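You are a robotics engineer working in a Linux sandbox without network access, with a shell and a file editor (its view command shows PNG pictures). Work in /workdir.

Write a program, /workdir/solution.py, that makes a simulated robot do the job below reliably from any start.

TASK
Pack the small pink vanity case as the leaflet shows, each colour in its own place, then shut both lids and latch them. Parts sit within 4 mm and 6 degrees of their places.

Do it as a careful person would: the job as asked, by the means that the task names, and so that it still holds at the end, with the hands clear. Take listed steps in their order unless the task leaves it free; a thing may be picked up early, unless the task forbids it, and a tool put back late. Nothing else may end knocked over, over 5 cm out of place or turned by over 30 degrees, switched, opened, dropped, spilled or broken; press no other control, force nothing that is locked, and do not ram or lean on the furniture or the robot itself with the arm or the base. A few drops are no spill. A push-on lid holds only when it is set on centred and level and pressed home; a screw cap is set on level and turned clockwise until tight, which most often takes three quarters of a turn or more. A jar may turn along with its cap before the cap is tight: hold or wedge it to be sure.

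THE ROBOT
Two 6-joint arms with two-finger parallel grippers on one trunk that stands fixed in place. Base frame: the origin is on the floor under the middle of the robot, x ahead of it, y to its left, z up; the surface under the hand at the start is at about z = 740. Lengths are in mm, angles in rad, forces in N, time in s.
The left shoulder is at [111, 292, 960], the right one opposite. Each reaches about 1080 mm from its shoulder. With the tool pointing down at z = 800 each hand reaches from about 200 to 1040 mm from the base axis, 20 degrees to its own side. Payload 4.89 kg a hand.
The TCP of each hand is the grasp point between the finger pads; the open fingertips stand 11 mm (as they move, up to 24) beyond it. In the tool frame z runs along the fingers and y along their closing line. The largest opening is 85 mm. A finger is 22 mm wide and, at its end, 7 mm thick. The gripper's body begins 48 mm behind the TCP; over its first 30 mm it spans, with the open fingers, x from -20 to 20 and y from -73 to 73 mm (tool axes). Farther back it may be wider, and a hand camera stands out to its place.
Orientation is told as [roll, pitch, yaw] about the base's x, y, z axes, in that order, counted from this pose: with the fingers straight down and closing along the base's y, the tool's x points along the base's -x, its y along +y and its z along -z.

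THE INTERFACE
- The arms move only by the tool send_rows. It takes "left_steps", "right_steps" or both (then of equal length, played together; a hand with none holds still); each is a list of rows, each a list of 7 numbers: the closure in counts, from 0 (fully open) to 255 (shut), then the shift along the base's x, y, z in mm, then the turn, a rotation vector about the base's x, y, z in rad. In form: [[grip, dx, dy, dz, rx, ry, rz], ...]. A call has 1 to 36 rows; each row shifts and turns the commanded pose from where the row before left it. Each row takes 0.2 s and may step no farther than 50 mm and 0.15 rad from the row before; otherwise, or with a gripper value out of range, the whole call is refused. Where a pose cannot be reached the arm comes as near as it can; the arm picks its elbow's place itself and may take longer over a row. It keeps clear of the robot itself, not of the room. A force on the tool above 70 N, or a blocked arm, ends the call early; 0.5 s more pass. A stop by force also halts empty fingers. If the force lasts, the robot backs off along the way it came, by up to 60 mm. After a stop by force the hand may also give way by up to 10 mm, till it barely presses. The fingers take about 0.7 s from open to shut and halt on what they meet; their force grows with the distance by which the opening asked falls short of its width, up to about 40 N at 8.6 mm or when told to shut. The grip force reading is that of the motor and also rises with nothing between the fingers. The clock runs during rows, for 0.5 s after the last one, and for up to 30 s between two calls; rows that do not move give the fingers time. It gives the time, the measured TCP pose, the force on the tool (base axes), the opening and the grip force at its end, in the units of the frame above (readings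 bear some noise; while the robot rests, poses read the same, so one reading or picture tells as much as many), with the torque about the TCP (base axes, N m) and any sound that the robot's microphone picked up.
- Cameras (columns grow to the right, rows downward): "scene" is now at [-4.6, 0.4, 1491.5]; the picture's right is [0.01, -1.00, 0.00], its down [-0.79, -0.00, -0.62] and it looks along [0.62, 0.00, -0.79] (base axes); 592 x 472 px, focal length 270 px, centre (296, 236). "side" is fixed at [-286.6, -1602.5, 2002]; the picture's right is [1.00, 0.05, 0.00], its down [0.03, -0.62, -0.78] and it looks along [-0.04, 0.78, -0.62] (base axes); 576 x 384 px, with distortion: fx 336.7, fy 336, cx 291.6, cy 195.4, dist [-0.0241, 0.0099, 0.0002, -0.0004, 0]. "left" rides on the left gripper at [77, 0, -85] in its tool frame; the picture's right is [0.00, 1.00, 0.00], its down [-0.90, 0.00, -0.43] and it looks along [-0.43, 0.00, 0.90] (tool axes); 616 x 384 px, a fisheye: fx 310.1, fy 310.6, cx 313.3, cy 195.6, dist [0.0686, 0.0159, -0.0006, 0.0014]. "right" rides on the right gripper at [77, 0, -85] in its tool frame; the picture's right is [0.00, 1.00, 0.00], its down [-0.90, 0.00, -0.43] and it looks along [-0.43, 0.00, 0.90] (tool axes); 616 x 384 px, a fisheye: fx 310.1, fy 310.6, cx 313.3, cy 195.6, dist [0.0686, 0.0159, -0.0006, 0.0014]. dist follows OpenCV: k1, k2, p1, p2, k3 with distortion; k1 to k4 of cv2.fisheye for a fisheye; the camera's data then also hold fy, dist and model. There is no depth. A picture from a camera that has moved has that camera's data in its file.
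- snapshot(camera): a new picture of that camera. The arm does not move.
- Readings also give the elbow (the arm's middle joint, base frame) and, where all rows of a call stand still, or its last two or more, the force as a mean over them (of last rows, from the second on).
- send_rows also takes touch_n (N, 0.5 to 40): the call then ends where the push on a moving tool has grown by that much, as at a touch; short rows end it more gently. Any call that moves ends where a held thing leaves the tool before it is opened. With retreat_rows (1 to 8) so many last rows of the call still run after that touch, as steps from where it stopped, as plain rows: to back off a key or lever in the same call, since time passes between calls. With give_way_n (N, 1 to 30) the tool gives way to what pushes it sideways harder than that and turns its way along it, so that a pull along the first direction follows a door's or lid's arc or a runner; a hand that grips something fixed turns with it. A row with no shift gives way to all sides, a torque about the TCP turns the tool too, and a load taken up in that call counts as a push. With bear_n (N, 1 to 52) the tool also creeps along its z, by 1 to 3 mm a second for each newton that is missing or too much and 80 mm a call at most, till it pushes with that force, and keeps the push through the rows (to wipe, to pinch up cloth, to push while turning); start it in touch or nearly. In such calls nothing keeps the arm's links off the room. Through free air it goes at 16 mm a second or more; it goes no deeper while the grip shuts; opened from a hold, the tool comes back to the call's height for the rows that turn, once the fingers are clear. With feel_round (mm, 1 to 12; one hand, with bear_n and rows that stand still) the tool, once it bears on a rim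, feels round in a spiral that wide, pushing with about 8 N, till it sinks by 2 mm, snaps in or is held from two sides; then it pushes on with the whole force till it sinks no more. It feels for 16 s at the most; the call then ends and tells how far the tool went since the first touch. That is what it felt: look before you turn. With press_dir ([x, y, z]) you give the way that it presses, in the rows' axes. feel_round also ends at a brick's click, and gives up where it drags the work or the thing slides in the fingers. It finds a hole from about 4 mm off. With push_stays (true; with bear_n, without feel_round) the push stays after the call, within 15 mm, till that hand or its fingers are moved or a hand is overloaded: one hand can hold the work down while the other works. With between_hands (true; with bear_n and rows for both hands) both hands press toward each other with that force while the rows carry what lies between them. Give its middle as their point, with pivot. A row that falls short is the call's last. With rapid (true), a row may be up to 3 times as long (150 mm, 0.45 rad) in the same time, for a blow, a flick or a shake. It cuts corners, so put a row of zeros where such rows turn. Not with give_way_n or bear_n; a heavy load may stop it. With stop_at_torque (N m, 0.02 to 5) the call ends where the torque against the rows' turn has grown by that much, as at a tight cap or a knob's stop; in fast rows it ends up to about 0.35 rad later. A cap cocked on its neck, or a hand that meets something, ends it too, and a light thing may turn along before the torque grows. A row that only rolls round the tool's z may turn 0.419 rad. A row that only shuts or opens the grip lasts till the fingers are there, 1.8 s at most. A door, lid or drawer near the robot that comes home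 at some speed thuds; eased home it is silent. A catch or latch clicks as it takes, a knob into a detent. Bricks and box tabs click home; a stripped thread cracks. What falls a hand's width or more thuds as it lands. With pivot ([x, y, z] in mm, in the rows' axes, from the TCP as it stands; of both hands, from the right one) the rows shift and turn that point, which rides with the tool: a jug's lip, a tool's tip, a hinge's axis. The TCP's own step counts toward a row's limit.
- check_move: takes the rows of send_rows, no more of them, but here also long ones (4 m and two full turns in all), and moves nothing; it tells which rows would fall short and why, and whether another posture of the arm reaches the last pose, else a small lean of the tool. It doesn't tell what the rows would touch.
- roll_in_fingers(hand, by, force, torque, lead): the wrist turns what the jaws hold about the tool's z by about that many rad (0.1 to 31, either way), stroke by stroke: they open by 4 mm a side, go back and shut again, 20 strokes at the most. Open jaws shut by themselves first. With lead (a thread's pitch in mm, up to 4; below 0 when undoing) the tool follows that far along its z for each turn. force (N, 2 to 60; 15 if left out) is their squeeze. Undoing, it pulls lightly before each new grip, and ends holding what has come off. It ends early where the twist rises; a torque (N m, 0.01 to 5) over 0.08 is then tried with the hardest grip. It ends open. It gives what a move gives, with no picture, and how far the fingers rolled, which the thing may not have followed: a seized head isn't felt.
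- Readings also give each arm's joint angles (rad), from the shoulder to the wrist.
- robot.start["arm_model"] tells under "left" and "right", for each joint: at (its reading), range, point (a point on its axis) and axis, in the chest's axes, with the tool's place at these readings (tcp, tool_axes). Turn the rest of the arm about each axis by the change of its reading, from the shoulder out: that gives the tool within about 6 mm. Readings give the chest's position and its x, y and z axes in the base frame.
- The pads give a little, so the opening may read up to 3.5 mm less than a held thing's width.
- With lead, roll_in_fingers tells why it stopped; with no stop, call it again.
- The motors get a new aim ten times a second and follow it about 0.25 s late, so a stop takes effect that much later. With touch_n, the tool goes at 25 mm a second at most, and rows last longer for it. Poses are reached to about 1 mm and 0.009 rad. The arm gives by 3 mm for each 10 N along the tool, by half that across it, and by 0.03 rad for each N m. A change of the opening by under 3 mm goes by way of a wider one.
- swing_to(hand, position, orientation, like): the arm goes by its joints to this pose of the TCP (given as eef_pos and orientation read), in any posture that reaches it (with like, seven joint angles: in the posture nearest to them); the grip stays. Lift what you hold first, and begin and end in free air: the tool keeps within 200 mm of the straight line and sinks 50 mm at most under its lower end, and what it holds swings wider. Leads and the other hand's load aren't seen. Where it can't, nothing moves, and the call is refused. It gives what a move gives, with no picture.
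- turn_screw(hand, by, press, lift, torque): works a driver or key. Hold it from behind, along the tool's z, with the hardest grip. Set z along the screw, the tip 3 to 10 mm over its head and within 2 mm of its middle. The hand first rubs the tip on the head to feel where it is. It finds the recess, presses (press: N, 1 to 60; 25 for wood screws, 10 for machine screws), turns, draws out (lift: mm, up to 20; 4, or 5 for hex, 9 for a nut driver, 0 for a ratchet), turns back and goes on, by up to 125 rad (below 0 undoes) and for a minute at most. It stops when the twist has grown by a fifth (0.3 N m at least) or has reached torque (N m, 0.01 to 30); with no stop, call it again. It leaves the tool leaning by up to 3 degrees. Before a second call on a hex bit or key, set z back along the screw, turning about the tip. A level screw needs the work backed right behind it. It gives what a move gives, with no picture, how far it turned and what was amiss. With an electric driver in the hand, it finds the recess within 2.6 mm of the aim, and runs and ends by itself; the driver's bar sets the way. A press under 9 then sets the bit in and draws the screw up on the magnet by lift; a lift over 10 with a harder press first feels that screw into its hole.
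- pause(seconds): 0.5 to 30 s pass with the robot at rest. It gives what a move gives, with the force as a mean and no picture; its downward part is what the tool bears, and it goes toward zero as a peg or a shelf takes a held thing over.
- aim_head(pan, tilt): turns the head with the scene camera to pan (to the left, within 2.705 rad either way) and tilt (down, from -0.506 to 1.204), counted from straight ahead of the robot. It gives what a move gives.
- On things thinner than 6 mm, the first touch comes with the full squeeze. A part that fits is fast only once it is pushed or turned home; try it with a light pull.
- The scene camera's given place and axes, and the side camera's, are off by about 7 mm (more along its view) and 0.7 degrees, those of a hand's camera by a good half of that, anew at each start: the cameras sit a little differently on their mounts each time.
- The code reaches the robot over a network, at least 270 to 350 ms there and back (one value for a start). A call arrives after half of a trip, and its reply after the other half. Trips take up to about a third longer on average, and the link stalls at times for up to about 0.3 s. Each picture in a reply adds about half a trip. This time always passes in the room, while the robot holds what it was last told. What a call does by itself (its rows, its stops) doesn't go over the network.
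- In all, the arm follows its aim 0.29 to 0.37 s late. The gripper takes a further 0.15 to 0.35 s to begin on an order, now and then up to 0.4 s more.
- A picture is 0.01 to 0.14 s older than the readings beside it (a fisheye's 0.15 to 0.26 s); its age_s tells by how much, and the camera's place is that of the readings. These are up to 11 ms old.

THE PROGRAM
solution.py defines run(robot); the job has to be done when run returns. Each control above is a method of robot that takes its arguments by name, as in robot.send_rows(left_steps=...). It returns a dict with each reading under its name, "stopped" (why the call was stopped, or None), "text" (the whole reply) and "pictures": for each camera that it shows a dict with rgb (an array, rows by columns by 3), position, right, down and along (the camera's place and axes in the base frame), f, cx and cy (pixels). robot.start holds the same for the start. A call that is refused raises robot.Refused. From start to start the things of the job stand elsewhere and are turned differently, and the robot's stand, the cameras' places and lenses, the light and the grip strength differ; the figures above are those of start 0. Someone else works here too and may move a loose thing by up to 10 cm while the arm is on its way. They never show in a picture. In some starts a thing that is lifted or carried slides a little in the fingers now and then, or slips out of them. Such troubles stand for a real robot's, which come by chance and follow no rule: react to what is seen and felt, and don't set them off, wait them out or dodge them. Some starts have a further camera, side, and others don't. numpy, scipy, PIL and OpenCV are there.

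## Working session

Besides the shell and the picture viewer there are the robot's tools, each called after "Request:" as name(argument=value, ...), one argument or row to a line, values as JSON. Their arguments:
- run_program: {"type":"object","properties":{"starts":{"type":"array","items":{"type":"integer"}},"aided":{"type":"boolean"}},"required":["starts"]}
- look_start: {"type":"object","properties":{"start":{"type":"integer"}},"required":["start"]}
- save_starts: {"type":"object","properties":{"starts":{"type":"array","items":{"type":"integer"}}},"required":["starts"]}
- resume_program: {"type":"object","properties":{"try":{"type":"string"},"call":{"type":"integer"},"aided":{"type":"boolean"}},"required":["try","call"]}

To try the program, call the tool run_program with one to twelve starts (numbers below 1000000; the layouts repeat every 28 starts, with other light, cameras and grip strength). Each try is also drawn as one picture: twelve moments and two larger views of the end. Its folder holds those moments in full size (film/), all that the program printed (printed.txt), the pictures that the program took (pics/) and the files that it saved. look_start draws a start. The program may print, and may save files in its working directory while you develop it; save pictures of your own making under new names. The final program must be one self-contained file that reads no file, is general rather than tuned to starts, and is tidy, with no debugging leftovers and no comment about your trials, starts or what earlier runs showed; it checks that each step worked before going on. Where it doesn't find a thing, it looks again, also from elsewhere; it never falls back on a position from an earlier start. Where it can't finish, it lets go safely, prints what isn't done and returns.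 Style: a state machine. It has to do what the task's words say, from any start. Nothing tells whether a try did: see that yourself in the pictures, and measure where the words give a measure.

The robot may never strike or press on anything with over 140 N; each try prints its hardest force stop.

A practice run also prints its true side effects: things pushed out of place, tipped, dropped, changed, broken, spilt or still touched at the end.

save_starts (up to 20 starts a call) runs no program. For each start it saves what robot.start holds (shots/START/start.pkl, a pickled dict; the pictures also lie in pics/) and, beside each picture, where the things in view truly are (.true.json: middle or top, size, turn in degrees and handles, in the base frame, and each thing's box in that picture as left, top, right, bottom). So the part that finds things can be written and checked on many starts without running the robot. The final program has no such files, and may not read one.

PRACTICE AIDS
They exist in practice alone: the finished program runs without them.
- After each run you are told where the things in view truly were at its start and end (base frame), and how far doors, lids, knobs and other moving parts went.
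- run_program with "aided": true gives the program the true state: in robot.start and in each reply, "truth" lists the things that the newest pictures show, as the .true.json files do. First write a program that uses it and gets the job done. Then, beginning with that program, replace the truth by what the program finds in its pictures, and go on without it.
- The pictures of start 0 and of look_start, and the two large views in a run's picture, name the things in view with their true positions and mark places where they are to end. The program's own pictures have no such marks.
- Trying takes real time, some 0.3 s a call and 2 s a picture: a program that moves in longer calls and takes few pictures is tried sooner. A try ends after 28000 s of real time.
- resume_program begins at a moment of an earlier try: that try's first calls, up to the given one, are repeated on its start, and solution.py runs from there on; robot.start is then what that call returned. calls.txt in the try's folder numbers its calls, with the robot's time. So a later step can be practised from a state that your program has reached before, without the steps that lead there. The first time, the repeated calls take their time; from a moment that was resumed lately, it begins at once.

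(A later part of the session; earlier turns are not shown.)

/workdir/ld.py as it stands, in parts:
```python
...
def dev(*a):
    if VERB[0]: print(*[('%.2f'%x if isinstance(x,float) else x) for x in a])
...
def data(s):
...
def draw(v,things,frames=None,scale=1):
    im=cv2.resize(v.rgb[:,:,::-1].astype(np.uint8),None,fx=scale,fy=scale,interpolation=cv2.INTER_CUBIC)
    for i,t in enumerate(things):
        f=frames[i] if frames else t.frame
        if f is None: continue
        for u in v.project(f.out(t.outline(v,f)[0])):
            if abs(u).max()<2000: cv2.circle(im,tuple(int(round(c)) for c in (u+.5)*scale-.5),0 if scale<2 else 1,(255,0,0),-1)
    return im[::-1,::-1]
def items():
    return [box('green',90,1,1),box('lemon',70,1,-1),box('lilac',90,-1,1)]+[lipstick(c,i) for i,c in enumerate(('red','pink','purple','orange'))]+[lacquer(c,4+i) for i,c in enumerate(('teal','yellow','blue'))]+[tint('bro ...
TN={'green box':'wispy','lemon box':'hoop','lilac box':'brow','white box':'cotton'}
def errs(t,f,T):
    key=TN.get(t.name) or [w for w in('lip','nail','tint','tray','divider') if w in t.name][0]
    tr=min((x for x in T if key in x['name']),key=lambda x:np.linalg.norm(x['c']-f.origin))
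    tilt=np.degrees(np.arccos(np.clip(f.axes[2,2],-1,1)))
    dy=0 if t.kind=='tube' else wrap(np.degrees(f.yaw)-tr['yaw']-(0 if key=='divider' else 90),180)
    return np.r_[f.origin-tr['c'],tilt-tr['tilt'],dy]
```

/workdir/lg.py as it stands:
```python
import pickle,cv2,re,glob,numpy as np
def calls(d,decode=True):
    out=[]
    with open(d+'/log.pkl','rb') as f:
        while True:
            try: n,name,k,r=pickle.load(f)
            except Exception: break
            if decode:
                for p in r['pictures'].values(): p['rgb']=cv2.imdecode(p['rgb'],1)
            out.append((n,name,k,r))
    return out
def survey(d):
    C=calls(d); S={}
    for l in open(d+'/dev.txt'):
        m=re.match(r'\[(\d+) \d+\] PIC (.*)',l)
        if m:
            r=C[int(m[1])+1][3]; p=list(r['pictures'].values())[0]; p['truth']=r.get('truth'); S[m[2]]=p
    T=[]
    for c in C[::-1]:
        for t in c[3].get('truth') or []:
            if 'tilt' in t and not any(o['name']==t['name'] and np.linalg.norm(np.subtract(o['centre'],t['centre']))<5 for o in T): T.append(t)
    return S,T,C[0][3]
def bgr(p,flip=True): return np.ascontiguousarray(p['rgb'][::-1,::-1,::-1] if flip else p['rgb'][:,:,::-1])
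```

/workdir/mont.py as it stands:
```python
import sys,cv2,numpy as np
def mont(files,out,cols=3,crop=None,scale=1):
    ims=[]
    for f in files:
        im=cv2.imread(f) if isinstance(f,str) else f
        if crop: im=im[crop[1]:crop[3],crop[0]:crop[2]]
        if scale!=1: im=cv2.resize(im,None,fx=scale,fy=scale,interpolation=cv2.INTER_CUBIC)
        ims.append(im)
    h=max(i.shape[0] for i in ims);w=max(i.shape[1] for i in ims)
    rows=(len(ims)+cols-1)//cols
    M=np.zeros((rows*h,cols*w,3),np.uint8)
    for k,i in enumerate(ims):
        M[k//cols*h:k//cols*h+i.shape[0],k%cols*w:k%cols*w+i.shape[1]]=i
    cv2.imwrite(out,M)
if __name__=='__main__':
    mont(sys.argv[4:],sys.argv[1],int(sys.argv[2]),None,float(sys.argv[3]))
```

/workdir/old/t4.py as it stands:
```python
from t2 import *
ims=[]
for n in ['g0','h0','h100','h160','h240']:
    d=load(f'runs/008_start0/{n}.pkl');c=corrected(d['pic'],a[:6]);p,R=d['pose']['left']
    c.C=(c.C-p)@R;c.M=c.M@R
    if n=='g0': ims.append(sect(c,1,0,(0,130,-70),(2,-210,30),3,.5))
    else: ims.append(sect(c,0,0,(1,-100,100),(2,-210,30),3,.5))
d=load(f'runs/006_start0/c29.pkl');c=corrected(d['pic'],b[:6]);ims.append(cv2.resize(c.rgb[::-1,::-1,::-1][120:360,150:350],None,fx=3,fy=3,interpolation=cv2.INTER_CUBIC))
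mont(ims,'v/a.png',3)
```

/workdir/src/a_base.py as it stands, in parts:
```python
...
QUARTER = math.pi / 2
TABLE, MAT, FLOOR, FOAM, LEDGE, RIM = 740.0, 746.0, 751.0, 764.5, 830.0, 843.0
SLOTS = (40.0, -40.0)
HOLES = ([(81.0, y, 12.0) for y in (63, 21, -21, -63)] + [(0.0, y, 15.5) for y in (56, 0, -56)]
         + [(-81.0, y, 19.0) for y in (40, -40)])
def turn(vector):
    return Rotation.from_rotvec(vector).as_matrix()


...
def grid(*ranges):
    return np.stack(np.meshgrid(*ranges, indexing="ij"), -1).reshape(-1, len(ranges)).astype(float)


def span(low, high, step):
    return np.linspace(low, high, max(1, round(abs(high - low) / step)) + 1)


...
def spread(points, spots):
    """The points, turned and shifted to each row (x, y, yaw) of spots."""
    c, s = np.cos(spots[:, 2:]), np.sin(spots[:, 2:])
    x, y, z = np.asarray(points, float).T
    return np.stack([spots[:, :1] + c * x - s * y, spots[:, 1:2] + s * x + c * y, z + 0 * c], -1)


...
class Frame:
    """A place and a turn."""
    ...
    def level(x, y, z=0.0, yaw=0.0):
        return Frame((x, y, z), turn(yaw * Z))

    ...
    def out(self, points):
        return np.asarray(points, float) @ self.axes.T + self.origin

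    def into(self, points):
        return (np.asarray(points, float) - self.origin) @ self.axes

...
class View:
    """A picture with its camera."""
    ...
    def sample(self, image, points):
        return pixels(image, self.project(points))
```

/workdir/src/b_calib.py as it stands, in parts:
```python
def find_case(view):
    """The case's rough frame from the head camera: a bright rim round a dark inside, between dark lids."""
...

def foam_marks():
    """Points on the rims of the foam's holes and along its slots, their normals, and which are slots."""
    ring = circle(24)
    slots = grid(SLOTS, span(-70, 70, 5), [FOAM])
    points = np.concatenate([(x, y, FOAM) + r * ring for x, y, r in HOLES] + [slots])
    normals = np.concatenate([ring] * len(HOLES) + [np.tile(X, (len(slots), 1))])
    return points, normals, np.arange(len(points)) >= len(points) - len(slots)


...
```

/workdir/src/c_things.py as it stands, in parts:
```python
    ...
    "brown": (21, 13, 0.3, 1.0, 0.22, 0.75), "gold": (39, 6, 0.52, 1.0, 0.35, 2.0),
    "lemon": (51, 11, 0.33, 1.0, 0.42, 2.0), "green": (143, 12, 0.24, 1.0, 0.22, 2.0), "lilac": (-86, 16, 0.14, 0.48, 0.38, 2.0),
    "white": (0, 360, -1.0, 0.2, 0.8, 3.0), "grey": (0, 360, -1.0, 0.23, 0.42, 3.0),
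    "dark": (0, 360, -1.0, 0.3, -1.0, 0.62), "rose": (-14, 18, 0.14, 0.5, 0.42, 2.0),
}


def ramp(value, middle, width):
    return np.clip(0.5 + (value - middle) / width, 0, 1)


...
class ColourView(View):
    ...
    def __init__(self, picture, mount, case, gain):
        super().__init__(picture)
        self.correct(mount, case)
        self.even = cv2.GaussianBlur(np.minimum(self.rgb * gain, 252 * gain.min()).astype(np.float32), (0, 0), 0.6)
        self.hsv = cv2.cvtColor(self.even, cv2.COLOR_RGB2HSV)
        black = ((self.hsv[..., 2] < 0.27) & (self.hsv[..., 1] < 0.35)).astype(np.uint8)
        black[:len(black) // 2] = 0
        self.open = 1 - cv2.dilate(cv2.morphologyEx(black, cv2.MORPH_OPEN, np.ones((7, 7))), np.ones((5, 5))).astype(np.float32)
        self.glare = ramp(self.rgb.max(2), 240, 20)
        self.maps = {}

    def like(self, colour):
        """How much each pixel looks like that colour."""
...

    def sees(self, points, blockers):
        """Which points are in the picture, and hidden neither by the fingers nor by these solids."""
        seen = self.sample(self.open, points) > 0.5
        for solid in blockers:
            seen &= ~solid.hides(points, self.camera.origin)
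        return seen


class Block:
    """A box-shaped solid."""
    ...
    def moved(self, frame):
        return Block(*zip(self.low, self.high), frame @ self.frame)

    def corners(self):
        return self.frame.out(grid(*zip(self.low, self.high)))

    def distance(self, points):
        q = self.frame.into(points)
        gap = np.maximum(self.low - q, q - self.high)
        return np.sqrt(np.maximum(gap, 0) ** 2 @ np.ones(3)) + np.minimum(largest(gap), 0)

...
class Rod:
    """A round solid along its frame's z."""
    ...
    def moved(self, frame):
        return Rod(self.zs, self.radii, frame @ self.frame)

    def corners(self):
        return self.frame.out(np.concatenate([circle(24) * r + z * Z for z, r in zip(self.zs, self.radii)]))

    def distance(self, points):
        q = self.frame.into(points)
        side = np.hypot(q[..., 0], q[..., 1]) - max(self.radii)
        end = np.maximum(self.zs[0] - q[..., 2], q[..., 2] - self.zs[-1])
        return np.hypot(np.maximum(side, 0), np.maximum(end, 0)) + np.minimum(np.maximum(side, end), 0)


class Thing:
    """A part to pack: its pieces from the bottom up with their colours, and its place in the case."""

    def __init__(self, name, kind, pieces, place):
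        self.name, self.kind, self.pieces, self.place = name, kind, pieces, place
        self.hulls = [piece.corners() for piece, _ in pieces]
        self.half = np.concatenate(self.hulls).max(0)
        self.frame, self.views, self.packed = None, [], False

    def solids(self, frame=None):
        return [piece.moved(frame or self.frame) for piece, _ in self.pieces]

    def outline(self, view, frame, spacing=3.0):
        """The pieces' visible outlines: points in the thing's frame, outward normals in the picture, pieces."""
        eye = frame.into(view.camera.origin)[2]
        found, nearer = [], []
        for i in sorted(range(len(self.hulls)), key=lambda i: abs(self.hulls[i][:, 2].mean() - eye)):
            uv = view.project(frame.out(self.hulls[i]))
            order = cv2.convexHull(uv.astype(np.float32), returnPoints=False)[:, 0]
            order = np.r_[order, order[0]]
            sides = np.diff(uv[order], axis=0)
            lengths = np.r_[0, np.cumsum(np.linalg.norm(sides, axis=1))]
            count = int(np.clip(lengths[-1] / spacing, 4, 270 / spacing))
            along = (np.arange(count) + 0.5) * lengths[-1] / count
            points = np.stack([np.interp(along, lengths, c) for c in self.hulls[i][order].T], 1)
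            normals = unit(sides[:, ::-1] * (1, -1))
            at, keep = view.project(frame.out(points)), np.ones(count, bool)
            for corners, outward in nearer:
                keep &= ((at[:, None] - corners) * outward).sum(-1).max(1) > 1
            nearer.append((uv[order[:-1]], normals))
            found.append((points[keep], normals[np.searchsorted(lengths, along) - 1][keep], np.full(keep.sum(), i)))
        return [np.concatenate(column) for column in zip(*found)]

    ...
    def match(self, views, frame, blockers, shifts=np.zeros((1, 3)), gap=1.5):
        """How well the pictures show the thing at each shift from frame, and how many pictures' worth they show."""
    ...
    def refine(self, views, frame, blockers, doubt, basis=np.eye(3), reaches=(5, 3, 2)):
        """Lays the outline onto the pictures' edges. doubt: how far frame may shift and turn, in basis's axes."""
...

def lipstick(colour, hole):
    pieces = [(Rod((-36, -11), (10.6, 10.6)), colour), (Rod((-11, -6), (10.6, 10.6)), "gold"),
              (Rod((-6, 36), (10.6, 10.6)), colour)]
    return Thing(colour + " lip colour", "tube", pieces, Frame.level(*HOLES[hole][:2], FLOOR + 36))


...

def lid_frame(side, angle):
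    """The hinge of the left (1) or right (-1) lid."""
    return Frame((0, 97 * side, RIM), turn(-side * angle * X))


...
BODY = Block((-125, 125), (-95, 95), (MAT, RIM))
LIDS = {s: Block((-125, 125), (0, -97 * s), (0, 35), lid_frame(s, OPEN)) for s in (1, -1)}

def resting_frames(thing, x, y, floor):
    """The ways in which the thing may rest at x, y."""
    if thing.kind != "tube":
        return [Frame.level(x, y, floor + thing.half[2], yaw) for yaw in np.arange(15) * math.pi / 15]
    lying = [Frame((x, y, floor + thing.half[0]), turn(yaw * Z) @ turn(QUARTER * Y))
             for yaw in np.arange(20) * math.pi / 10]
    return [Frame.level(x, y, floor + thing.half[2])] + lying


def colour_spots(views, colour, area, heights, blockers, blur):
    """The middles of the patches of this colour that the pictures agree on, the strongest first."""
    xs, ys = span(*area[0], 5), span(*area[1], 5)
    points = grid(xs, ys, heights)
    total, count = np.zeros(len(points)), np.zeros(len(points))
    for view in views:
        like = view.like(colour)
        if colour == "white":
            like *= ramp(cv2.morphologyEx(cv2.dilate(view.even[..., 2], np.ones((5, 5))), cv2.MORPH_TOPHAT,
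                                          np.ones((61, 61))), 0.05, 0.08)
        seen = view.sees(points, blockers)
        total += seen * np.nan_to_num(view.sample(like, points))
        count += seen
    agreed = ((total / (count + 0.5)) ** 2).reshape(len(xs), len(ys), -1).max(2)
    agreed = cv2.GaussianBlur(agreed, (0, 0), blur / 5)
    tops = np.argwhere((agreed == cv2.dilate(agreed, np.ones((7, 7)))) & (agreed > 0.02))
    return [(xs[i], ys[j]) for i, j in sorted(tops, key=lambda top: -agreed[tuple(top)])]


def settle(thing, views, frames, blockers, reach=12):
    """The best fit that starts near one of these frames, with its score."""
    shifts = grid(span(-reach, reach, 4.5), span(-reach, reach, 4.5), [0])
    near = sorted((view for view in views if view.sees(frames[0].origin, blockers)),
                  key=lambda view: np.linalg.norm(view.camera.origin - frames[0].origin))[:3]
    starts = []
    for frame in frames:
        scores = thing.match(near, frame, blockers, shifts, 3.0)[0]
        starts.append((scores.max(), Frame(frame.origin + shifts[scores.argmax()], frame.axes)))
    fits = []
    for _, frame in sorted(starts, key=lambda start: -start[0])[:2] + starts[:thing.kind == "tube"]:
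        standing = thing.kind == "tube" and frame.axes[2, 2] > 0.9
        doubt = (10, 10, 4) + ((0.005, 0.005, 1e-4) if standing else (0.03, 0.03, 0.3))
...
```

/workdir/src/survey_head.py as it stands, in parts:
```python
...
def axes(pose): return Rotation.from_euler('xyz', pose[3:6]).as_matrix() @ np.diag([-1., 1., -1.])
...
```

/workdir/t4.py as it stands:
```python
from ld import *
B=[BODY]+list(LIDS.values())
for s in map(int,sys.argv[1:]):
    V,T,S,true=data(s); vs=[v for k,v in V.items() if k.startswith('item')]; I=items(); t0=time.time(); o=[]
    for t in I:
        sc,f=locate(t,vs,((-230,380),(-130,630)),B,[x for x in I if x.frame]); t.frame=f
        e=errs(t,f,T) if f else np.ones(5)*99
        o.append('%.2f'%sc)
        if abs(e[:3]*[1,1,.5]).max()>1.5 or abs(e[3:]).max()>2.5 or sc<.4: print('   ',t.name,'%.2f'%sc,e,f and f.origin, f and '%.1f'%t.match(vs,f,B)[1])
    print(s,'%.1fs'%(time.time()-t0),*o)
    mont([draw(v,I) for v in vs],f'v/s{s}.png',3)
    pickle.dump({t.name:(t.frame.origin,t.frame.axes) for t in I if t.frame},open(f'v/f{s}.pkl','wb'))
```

View /workdir/v/a.png

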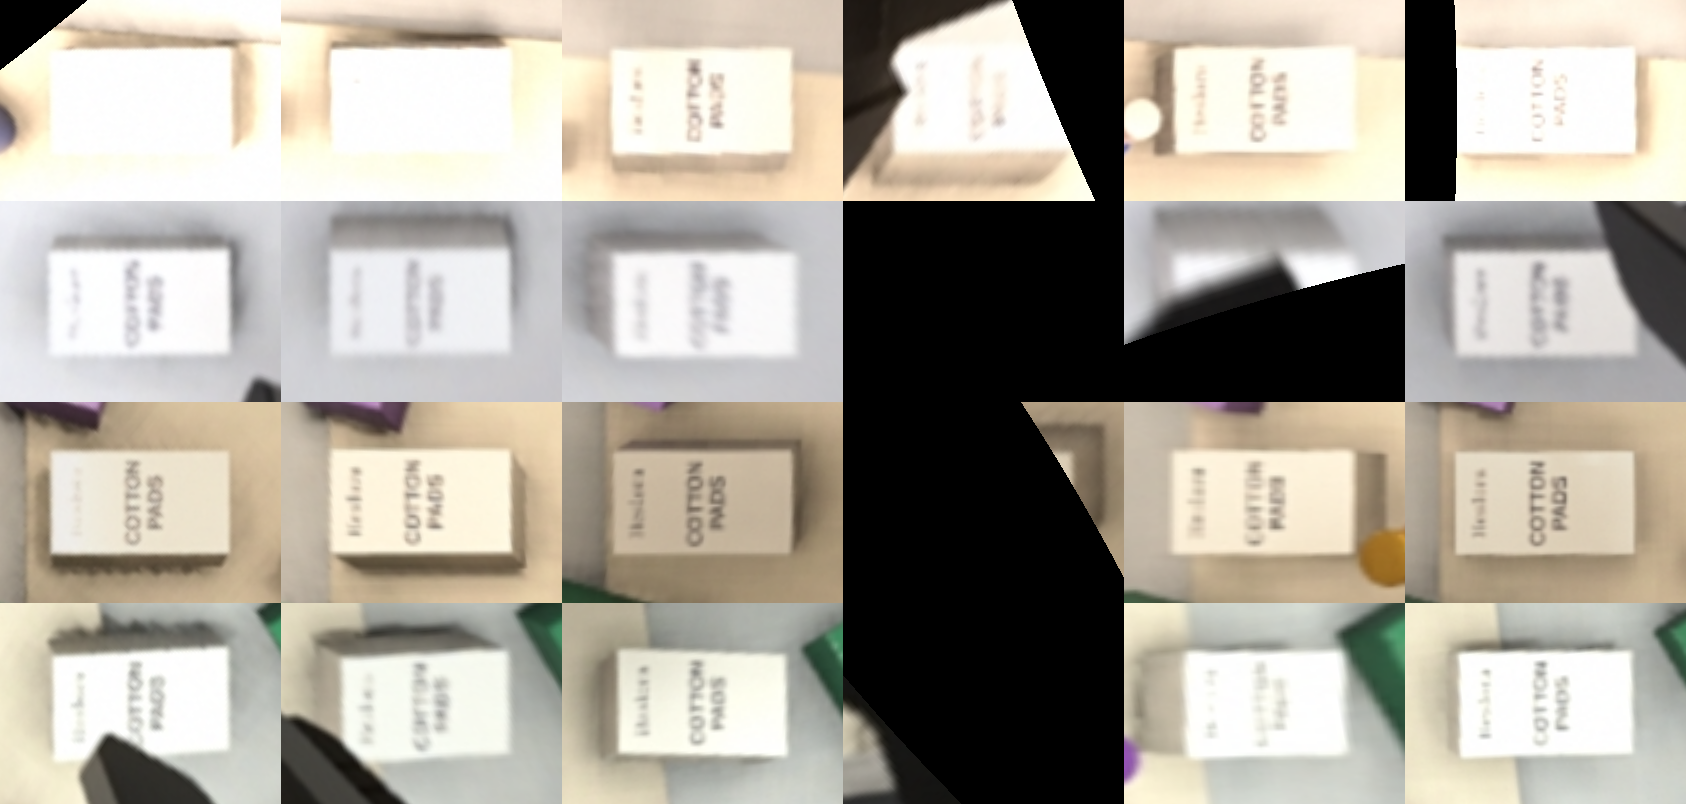

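```bash
cd /workdir && export OMP_NUM_THREADS=1 OPENBLAS_NUM_THREADS=1 && cp src/c_things.py old/c_things_v1.py && python - <<'EOF'
s=open('src/c_things.py').read()
s=s.replace('''        self.even = cv2.GaussianBlur(np.minimum(self.rgb * gain, 252 * gain.min()).astype(np.float32), (0, 0), 0.6)
        self.hsv = cv2.cvtColor(self.even, cv2.COLOR_RGB2HSV)
''','''        self.even = cv2.GaussianBlur((self.rgb * gain).astype(np.float32), (0, 0), 0.6)
        self.hsv = cv2.cvtColor(np.minimum(self.even, float(252 * gain.min())), cv2.COLOR_RGB2HSV)
''')
s=s.replace('''    "lemon": (51, 11, 0.33, 1.0, 0.42, 2.0), "green": (143, 12, 0.24, 1.0, 0.22, 2.0), "lilac": (-86, 16, 0.14, 0.48, 0.38, 2.0),
    "white": (0, 360, -1.0, 0.2, 0.8, 3.0), "grey": (0, 360, -1.0, 0.23, 0.42, 3.0),
    "dark": (0, 360, -1.0, 0.3, -1.0, 0.62), "rose": (-14, 18, 0.14, 0.5, 0.42, 2.0),
''','''    "lemon": (51, 11, 0.33, 1.0, 0.42, 2.0), "green": (143, 12, 0.24, 1.0, 0.22, 2.0),
    "lilac": (-86, 16, 0.14, 0.48, 0.38, 2.0), "rose": (-16, 20, 0.08, 0.5, 0.42, 2.0),
    "white": (0, 360, -1.0, 0.2, 0.7, 3.0), "grey": (0, 360, -1.0, 0.23, 0.42, 3.0),
    "dark": (0, 360, -1.0, 0.3, -1.0, 0.66),
''')
s=s.replace('''    def sees(self, points, blockers):''','''    def printed(self):
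        """How much each pixel looks like print on white."""
        grey = self.even.mean(2)
        paper = cv2.morphologyEx(grey, cv2.MORPH_CLOSE, np.ones((7, 7)))
        ink = ramp(1 - grey / (paper + 0.01), 0.06, 0.08) * cv2.erode(self.like("grey"), np.ones((5, 5)))
        return np.clip(3 * cv2.GaussianBlur(ink * ramp(paper, 0.7, 0.1), (0, 0), 4), 0, 1)

    def sees(self, points, blockers):''')
a=s.index('class Thing:'); b=s.index('    def outline(')
s=s[:a]+'''class Thing:
    """A part to pack. pieces: what pictures show of it, with the colours. The fingers close along its y."""

    def __init__(self, name, kind, width, place, pieces, body=None):
        self.name, self.kind, self.width, self.place, self.pieces = name, kind, width, place, pieces
        self.body = body or [piece for piece, _ in pieces]
        self.hulls = [piece.corners() for piece, _ in pieces]
        self.half = np.concatenate([solid.corners() for solid in self.body]).max(0)
        self.frame, self.views, self.packed = None, [], False

    def solids(self, frame=None):
        return [solid.moved(frame or self.frame) for solid in self.body]

'''+s[b:]
a=s.index('def lipstick('); b=s.index('def lid_frame')
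s=s[:a]+'''def divider(name, slot):
    pieces = [(Block((-89, 89), (-1.5, 1.5), (-30, 30)), "rose")]
    return Thing(name + " divider", "divider", 3, Frame.level(slot, 0, FLOOR + 30, QUARTER), pieces)


def lipstick(colour, hole):
    pieces = [(Rod((-36, -11), (10.6, 10.6)), colour), (Rod((-11, -6), (10.6, 10.6)), "gold"),
              (Rod((-6, 36), (10.6, 10.6)), colour)]
    return Thing(colour + " lip colour", "tube", 21.5, Frame.level(*hole[:2], FLOOR + 36), pieces)


def lacquer(colour, hole):
    pieces = [(Rod((-36, -1, 4), (14, 14, 9)), colour), (Rod((4, 36), (8.5, 7.6)), "grey")]
    return Thing(colour + " nail lacquer", "tube", 16, Frame.level(*hole[:2], FLOOR + 36), pieces)


def tint(colour, hole):
    pieces = [(Rod((-36.5, 10.5, 14.5), (17.6, 17.6, 12.5)), colour), (Rod((14.5, 36.5), (12, 12)), "gold")]
    return Thing(colour + " skin tint", "tube", 24, Frame.level(*hole[:2], FLOOR + 36.5), pieces)


def tray():
    xs, ys = (-87.5, 87.5), (-117, 117)
    pieces = [(Block((-84, 84), (-113.6, 113.6), (0.9, 1)), "dark"), (Block((-22, 22), (-3, 3), (19.9, 20)), "grey")]
    body = ([Block(xs, ys, (-20, -17)), Block((-22, 22), (-3, 3), (-17, 20)), Block((-1.5, 1.5), ys, (-17, -7))]
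            + [Block((84.5 * s, 87.5 * s), ys, (-17, 1)) for s in (1, -1)]
            + [Block(xs, (114 * s, 117 * s), (-17, 1)) for s in (1, -1)])
    return Thing("tray", "tray", 6, Frame.level(0, 0, LEDGE + 20, QUARTER), pieces, body)


def box(colour, length, back, left):
    xs = (-length / 2, length / 2)
    pieces = [(Block(xs, (-26, 26), (-10, 9.9)), "grey" if colour == "white" else colour),
              (Block(xs, (-26, 26), (9.9, 10)), colour)]
    return Thing(colour + " box", "box", 52, Frame.level(57.7 * back, 42.3 * left, LEDGE + 13), pieces)


def packing_list():
    """The parts in the leaflet's order, each with the place that the leaflet shows for its colour."""
    return [divider("back", SLOTS[0]), divider("front", SLOTS[1]),
            *map(lipstick, ("red", "pink", "purple", "orange"), HOLES[:4]),
            *map(lacquer, ("teal", "yellow", "blue"), HOLES[4:7]), *map(tint, ("cream", "brown"), HOLES[7:]), tray(),
            box("green", 90, 1, 1), box("lemon", 70, 1, -1), box("lilac", 90, -1, 1), box("white", 90, -1, -1)]


'''+s[b:]
a=s.index('def resting_frames')
s=s[:a]+'''def resting_frames(thing, x, y, floor):
    """The ways in which the thing may rest at x, y."""
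    if thing.kind != "tube":
        count = 15 if thing.kind == "box" else 40
        return [Frame.level(x, y, floor + thing.half[2], yaw) for yaw in np.arange(count) * math.pi / count]
    lying = [Frame((x, y, floor + thing.half[0]), turn(yaw * Z) @ turn(QUARTER * Y))
             for yaw in np.arange(20) * math.pi / 10]
    return [Frame.level(x, y, floor + thing.half[2])] + lying


def colour_spots(views, colour, area, heights, blockers, blur):
    """The middles of the patches of this colour that the pictures agree on, the strongest first."""
    xs, ys = span(*area[0], 5), span(*area[1], 5)
    points = grid(xs, ys, heights)
    total, count = np.zeros(len(points)), np.zeros(len(points))
    for view in views:
        seen = view.sees(points, blockers)
        total += seen * np.nan_to_num(view.sample(view.printed() if colour == "white" else view.like(colour), points))
        count += seen
    agreed = ((total / (count + 0.5)) ** 2).reshape(len(xs), len(ys), -1).max(2)
    agreed = cv2.GaussianBlur(agreed, (0, 0), blur / 5, borderType=cv2.BORDER_CONSTANT)
    tops = np.argwhere((agreed == cv2.dilate(agreed, np.ones((7, 7)))) & (agreed > 0.02))
    return [(xs[i], ys[j]) for i, j in sorted(tops, key=lambda top: -agreed[tuple(top)])]


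def settle(thing, views, frames, blockers, reach=12):
    """The best fit that starts near one of these frames, with its score."""
    shifts = grid(span(-reach, reach, 4.5), span(-reach, reach, 4.5), [0])
    near = sorted((view for view in views if view.sees(frames[0].origin, blockers)),
                  key=lambda view: np.linalg.norm(view.camera.origin - frames[0].origin))[:3]
    starts = []
    for frame in frames:
        scores = thing.match(near, frame, blockers, shifts, 3.0)[0]
        starts.append((scores.max(), Frame(frame.origin + shifts[scores.argmax()], frame.axes)))
    fits = []
    for _, frame in sorted(starts, key=lambda start: -start[0])[:2] + starts[:thing.kind == "tube"]:
        standing = thing.kind == "tube" and frame.axes[2, 2] > 0.9
        doubt = (10, 10, 4) + ((0.005, 0.005, 1e-4) if standing else (0.03, 0.03, 0.3))
        frame = thing.refine(views, frame, blockers, doubt, reaches=(6, 4, 3, 2))
        fits.append((thing.match(views, frame, blockers)[0][0], frame))
    return max(fits, key=lambda fit: fit[0])


def locate(thing, views, area, blockers, taken, floor=(TABLE + MAT) / 2):
    """Searches the area for the thing, away from the solids that are taken. Gives the best score and frame."""
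    colour = thing.pieces[-1 if thing.kind == "box" else 0][1]
    heights, blur, reach = {"tube": ((12, 26, 50), 7, 18), "box": ((20,), 16, 27), "tray": ((10,), 50, 40),
                            "divider": ((55,), 10, 45)}[thing.kind]
    if colour == "cream":
        colour, heights, reach = "gold", (12, 26, 62), 27
    spots = [spot for spot in colour_spots(views, colour, area, floor + np.array(heights), blockers, blur)
             if not any(solid.distance(np.r_[spot, solid.frame.origin[2]]) < 2 for solid in taken)]
    best = 0.0, None
    for x, y in spots[:4]:
        score, frame = settle(thing, views, resting_frames(thing, x, y, floor), blockers, reach)
        if score > best[0] and not any(solid.distance(frame.origin) < 5 for solid in taken):
            best = score, frame
        if best[0] > 0.55:
            break
    return best


'''
open('src/c_things.py','w').write(s)
s=open('src/b_calib.py').read()
s=s.replace('''def foam_marks():''','''def find_leaflet(view, case):
    """The middle of the foot of the leaflet behind the case, from its heading and its rows of drawings."""
    def face(across, up):
        return grid([0], across, up) @ turn(LEAFLET_LEAN * Y).T + TABLE * Z

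    columns = np.add.outer((-150, -50, 50, 150), (-12, 0, 12)).ravel()
    ink = np.r_[face(columns, (125, 145, 210, 230)), face(span(-150, 180, 15), [286])]
    paper = np.r_[face((-200, -100, 0, 100, 200), (115, 135, 155, 205, 225, 245)), face(columns, [100])]
    shade = np.clip(view.grey / (cv2.dilate(view.grey, np.ones((15, 15))) + 1), 0.6, 1)

    def score(spots):
        light, dark = (view.sample(shade, case.out(spread(points, spots))).mean(1) for points in (paper, ink))
        return np.nan_to_num(light - dark)

    spots = grid(span(130, 400, 12), span(-250, 250, 12), span(-0.3, 0.3, 0.1))
    spots = spots[score(spots).argmax()] + grid(span(-15, 15, 3), span(-12, 12, 3), span(-0.1, 0.1, 0.02))
    scores = score(spots)
    x, y, yaw = spots[scores.argmax()]
    dev("leaflet", x, y, yaw, scores.max())
    return Frame.level(x, y, TABLE, yaw) if scores.max() > 0.12 else None


def foam_marks():''')
open('src/b_calib.py','w').write(s)
s=open('src/a_base.py').read()
s=s.replace('SLOTS = (40.0, -40.0)\n','LEAFLET_LEAN = math.radians(28)\nSLOTS = (40.0, -40.0)\n')
open('src/a_base.py','w').write(s)
s=open('ld.py').read()
a=s.index('def items');b=s.index('TN=')
s=s[:a]+'''def items():
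    P=packing_list(); return P[12:15]+P[2:9]+[P[10],P[9],P[15]]
'''+s[b:]
s=s.replace("(0 if key=='divider' else 90)","(0 if key in('divider','tray') else 90)")
open('ld.py','w').write(s)
s=open('t4.py').read()
s=s.replace("[x for x in I if x.frame]","[BODY]+[q for x in I if x.frame for q in x.solids()]")
open('t4.py','w').write(s)
EOF
cat > t5.py <<'EOF'
from ld import *
B=[BODY]+list(LIDS.values()); ims=[]
for s in range(28,40):
    V,T,S,true=data(s); sv=View(S['scene']); c=find_case(sv); t0=time.time(); L=find_leaflet(sv,c); 
    vs=[v for k,v in V.items() if k.startswith('tray')]; P=packing_list(); I=[P[11],P[0],P[1]]
    for t in I:
        t0=time.time()
        sc,f=locate(t,vs,((-230,260),(-560,-130)),B,[BODY]+[q for x in I if x.frame for q in x.solids()],MAT); t.frame=f
        print('  ',s,t.name,'%.2f'%sc,errs(t,f,T) if f else None,'%.1fs'%(time.time()-t0))
    ims.append(draw(vs[1],I))
mont(ims,'v/a.png',3)
EOF
timeout 500 python t5.py
```

```text
case 509.68 -37.04 0.03 0.78213835
leaflet 203.36 -26.81 0.04 0.24184036
   28 tray 0.91 [ 0.1   0.71 -1.56  0.57 -0.07] 1.3s
   28 back divider 0.61 [ 0.89  0.31  1.52 -0.39 -0.18] 3.6s
   28 front divider 0.24 [ 46.88 108.23  -0.71  -0.48 -49.4 ] 5.0s
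case 474.42 -45.06 0.03 0.78469944
leaflet 234.45 -17.90 -0.10 0.28285003
   29 tray 0.90 [-0.   -0.04 -0.72  0.34  0.19] 1.3s
   29 back divider 0.58 [ 1.04  0.09 -0.2  -0.95 -0.04] 2.6s
   29 front divider 0.00 None 5.7s
case 559.00 -106.26 0.00 0.797466
leaflet 222.18 -3.00 0.12 0.2662593
   30 tray 0.91 [-0.17  0.46 -0.09  0.39  0.18] 1.7s
   30 back divider 0.71 [-0.54 -0.19  0.28  0.12 -0.28] 3.7s
   30 front divider 0.53 [ 0.49  0.53  1.6  -0.62 -0.28] 5.8s
case 577.19 -32.01 0.00 0.8110018
leaflet 258.73 23.81 -0.22 0.26082253
   31 tray 0.83 [-0.11  0.02 -0.46  0.45 -0.32] 2.3s
   31 back divider 0.75 [ 0.02  0.17 -1.22  0.06 -0.09] 1.9s
   31 front divider 0.00 None 5.3s
case 417.97 -37.04 0.00 0.7949576
leaflet 231.18 -83.33 0.06 0.27740055
   32 tray 0.89 [-0.08  0.24 -0.11  0.42 -0.15] 1.1s
   32 back divider 0.68 [-0.25 -5.07 -0.37  0.42  0.08] 5.1s
   32 front divider 0.50 [ 0.39  0.14  1.41 -0.43 -0.14] 5.1s
case 522.81 -139.33 0.00 0.801808
leaflet 218.91 -71.43 -0.10 0.25957435
   33 tray 0.90 [ 0.29  0.2  -0.81  0.4   0.04] 1.6s
   33 back divider 0.63 [ 1.15 -0.01  0.37 -0.61 -0.2 ] 2.7s
   33 front divider 0.00 None 5.6s
case 615.65 21.16 0.03 0.76923263
leaflet 212.91 -124.95 -0.04 0.27509993
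   34 tray 0.90 [ 0.19  0.23 -0.53  0.4   0.17] 2.1s
   34 back divider 0.70 [-0.08 -1.25 -1.07 -0.04 -0.2 ] 1.7s
   34 front divider 0.69 [-1.84 -0.07  4.98 -0.14 -0.15] 3.2s
case 488.48 -101.23 0.00 0.81574774
leaflet 206.64 -47.62 -0.02 0.2010982
   35 tray 0.90 [-0.33  0.34 -0.57  0.01  0.32] 2.0s
   35 back divider 0.55 [ 0.5   0.07  1.4  -0.43 -0.22] 1.7s
   35 front divider 0.58 [ -0.33 -19.45   0.24   0.58  -0.29] 3.3s
case 574.19 -42.06 0.00 0.7906704
leaflet 243.45 -86.33 -0.12 0.27271467
   36 tray 0.90 [-0.44  0.46 -0.81  0.54  0.38] 2.0s
   36 back divider 0.59 [ -0.08 -15.15   0.57   1.03  -0.28] 1.5s
   36 front divider 0.17 [ 78.09  89.51  -0.5    0.88 -60.7 ] 5.6s
case 480.42 7.14 0.03 0.80736905
leaflet 215.91 56.52 -0.10 0.23123664
   37 tray 0.90 [ 0.01  0.31  0.4   0.26 -0.12] 1.6s
   37 back divider 0.59 [ 0.47  0.15  1.53 -0.79  0.01] 3.0s
   37 front divider 0.25 [ 69.94 147.96  -5.16  -0.66 -49.8 ] 5.3s
case 574.19 -96.21 0.03 0.8175544
leaflet 234.45 -17.90 -0.06 0.25351942
   38 tray 0.90 [-0.03  0.21 -0.22  0.36  0.06] 1.8s
   38 back divider 0.56 [ -2.11 -18.24   5.55  -0.54   0.29] 1.5s
   38 front divider 0.23 [ 63.03 154.72  -5.28  -0.68 -43.73] 5.7s
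case 579.26 -53.09 0.03 0.82627517
leaflet 222.18 -23.71 -0.06 0.20061123
   39 tray 0.91 [-0.11  0.47 -0.45  0.34  0.11] 1.9s
   39 back divider 0.58 [ 0.67  0.53  0.55 -0.48 -0.08] 3.2s
   39 front divider 0.24 [ 83.12 154.9   -0.8   -0.58 -55.33] 5.1s
```

```bash
cd /workdir && export OMP_NUM_THREADS=1 OPENBLAS_NUM_THREADS=1 && (timeout 500 python t4.py 28 29 30 31 32 33 > o1.txt 2>&1 & timeout 500 python t4.py 34 35 36 37 38 39 > o2.txt 2>&1; wait); cat o1.txt o2.txt
```

```text
    brown skin tint 0.42 [-0.1   0.15  1.77  2.7   0.  ] [-37.1  505.15 759.77] 3.7
28 18.0s 0.77 0.77 0.81 0.50 0.49 0.49 0.68 0.63 0.62 0.65 0.42 0.65 0.80
    white box 0.47 [-20.64 -15.64   0.89   1.65 -88.51] [270.36 251.36 750.89] 4.7
29 20.3s 0.70 0.45 0.47 0.67 0.44 0.48 0.75 0.64 0.58 0.76 0.42 0.50 0.47
    purple lip colour 0.40 [-0.16 -0.24  1.91  0.09  0.  ] [-152.16  404.76  783.91] 3.1
    white box 0.54 [-3.85  4.89 -0.73  0.5   0.14] [ 81.15 256.89 755.27] 4.7
30 17.4s 0.75 0.70 0.76 0.55 0.46 0.40 0.47 0.73 0.62 0.76 0.45 0.59 0.54
31 17.6s 0.71 0.86 0.69 0.59 0.62 0.42 0.51 0.63 0.76 0.60 0.59 0.56 0.87
32 20.0s 0.78 0.69 0.83 0.53 0.51 0.48 0.51 0.80 0.51 0.60 0.59 0.67 0.89
33 16.1s 0.69 0.74 0.71 0.66 0.53 0.75 0.75 0.75 0.66 0.67 0.44 0.50 0.88
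    green box 0.73 [ 0.01  0.82 -1.24 -2.78 -0.09] [157.01 461.82 753.76] 4.6
    lemon box 0.24 [ 0.59  0.14 -0.37  1.74 -0.99] [-43.41 238.14 755.63] 4.6
    lilac box 0.22 [-0.03 -0.25 -0.68  0.64  0.1 ] [109.97 263.75 755.32] 4.8
    pink lip colour 0.31 [-0.45  0.01  0.85  0.05  0.  ] [-129.45  366.01  782.85] 4.0
    cream skin tint 0.40 [-0.39  0.27  1.53  0.09  0.  ] [-149.39  425.27  783.53] 3.3
34 19.6s 0.73 0.24 0.22 0.54 0.31 0.56 0.43 0.79 0.76 0.54 0.45 0.40 0.71
35 20.1s 0.77 0.80 0.82 0.46 0.42 0.48 0.53 0.76 0.54 0.84 0.54 0.57 0.82
    red lip colour 0.36 [-0.19 -0.18  0.72  0.01  0.  ] [-88.19 342.82 782.72] 4.0
    purple lip colour 0.64 [ 0.16 -0.26  3.14  0.16  0.  ] [-157.84  502.74  779.14] 3.3
    brown skin tint 0.36 [ 0.07 -0.33  2.29  0.1   0.  ] [-88.93 475.67 778.29] 3.0
36 16.6s 0.49 0.60 0.57 0.36 0.43 0.64 0.56 0.61 0.67 0.56 0.36 0.43 0.81
37 18.4s 0.77 0.74 0.63 0.44 0.47 0.72 0.53 0.82 0.71 0.62 0.53 0.56 0.83
    red lip colour 0.39 [ 0.09 -0.13  0.5   0.08  0.  ] [-94.91 313.87 782.5 ] 5.0
38 14.0s 0.59 0.59 0.81 0.39 0.64 0.63 0.64 0.52 0.59 0.80 0.63 0.65 0.87
39 16.4s 0.63 0.68 0.60 0.60 0.44 0.52 0.65 0.62 0.67 0.89 0.49 0.68 0.76
```

```bash
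cd /workdir && export OMP_NUM_THREADS=1 OPENBLAS_NUM_THREADS=1 && cat > t7.py <<'EOF'
from ld import *
B=[BODY]+list(LIDS.values()); ims=[]
for s in range(28,40):
  V,T,S,true=data(s); t=[t for t in T if 'cotton' in t['name']][0]; F=Frame.level(*t['c'][:2],t['c'][2],np.radians(t['yaw']-90))
  vs=[v for k,v in V.items() if k.startswith('item')]; w=items()[-1]
  sp=np.array(colour_spots(vs,'white',((-230,380),(-130,630)),[763],B,12))
  print(s,F.into(np.c_[sp,np.zeros(len(sp))])[:3,:2].ravel(),w.match(vs,F,B),w.match(vs,F,B,gap=3))
  if s in (29,30):
    for v in vs:
        us=span(-70,70,.5);vv=span(-50,50,.5);P=F.out(us[None,:,None]*X-vv[:,None,None]*Y+10*Z)
        ims.append(np.r_[np.nan_to_num(v.sample(v.rgb,P))[:,:,::-1],np.nan_to_num(v.sample(v.printed(),P))[:,:,None]*[255,255,255]].astype(np.uint8))
mont(ims,'v/a.png',6)
EOF
python t7.py 2>&1 | grep -v Warn
```

```text
28 [  74.05 -168.23    3.1    -0.63  212.05 -307.45] (array([0.78]), np.float64(4.9363636363636365)) (array([0.88]), np.float64(4.927272727272728))
29 [ -12.85 -149.68  -52.81   11.65  -51.16  -83.86] (array([0.7]), np.float64(4.615384615384615)) (array([0.77]), np.float64(4.6))
30 [  48.41    0.25 -205.97  -16.74 -175.31  -34.35] (array([0.76]), np.float64(4.701298701298701)) (array([0.78]), np.float64(4.7105263157894735))
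31 [-155.  166. -185.  176.    0.    1.] (array([0.87]), np.float64(5.0)) (array([0.87]), np.float64(5.0))
32 [ -0.37 -11.4  185.1  413.84 176.57 246.95] (array([0.88]), np.float64(5.0)) (array([0.9]), np.float64(5.0))
33 [  -0.98    0.19  140.29 -373.63  112.61 -332.6 ] (array([0.89]), np.float64(5.0)) (array([0.87]), np.float64(5.0))
34 [ 318.   -541.5   199.93 -438.01  223.13 -464.7 ] (array([0.71]), np.float64(5.5181857081728705)) (array([0.77]), np.float64(5.534649122807018))
35 [ -0.52   4.97 269.33 164.05 356.76 288.87] (array([0.82]), np.float64(4.990566037735849)) (array([0.88]), np.float64(5.0))
36 [   1.11    5.72 -299.18  -61.   -386.72 -156.72] (array([0.81]), np.float64(4.685049019607844)) (array([0.84]), np.float64(4.705882352941177))
37 [  1.07   1.96 -95.78 380.57 -68.06 314.57] (array([0.83]), np.float64(4.323076923076923)) (array([0.88]), np.float64(4.36013986013986))
38 [   0.93    0.36 -219.87  -52.27 -163.48   -3.84] (array([0.86]), np.float64(4.0)) (array([0.9]), np.float64(4.0))
39 [-297.31 -116.36    1.46   -6.85 -239.96  -73.5 ] (array([0.74]), np.float64(4.877777777777778)) (array([0.8]), np.float64(4.844444444444445))
```

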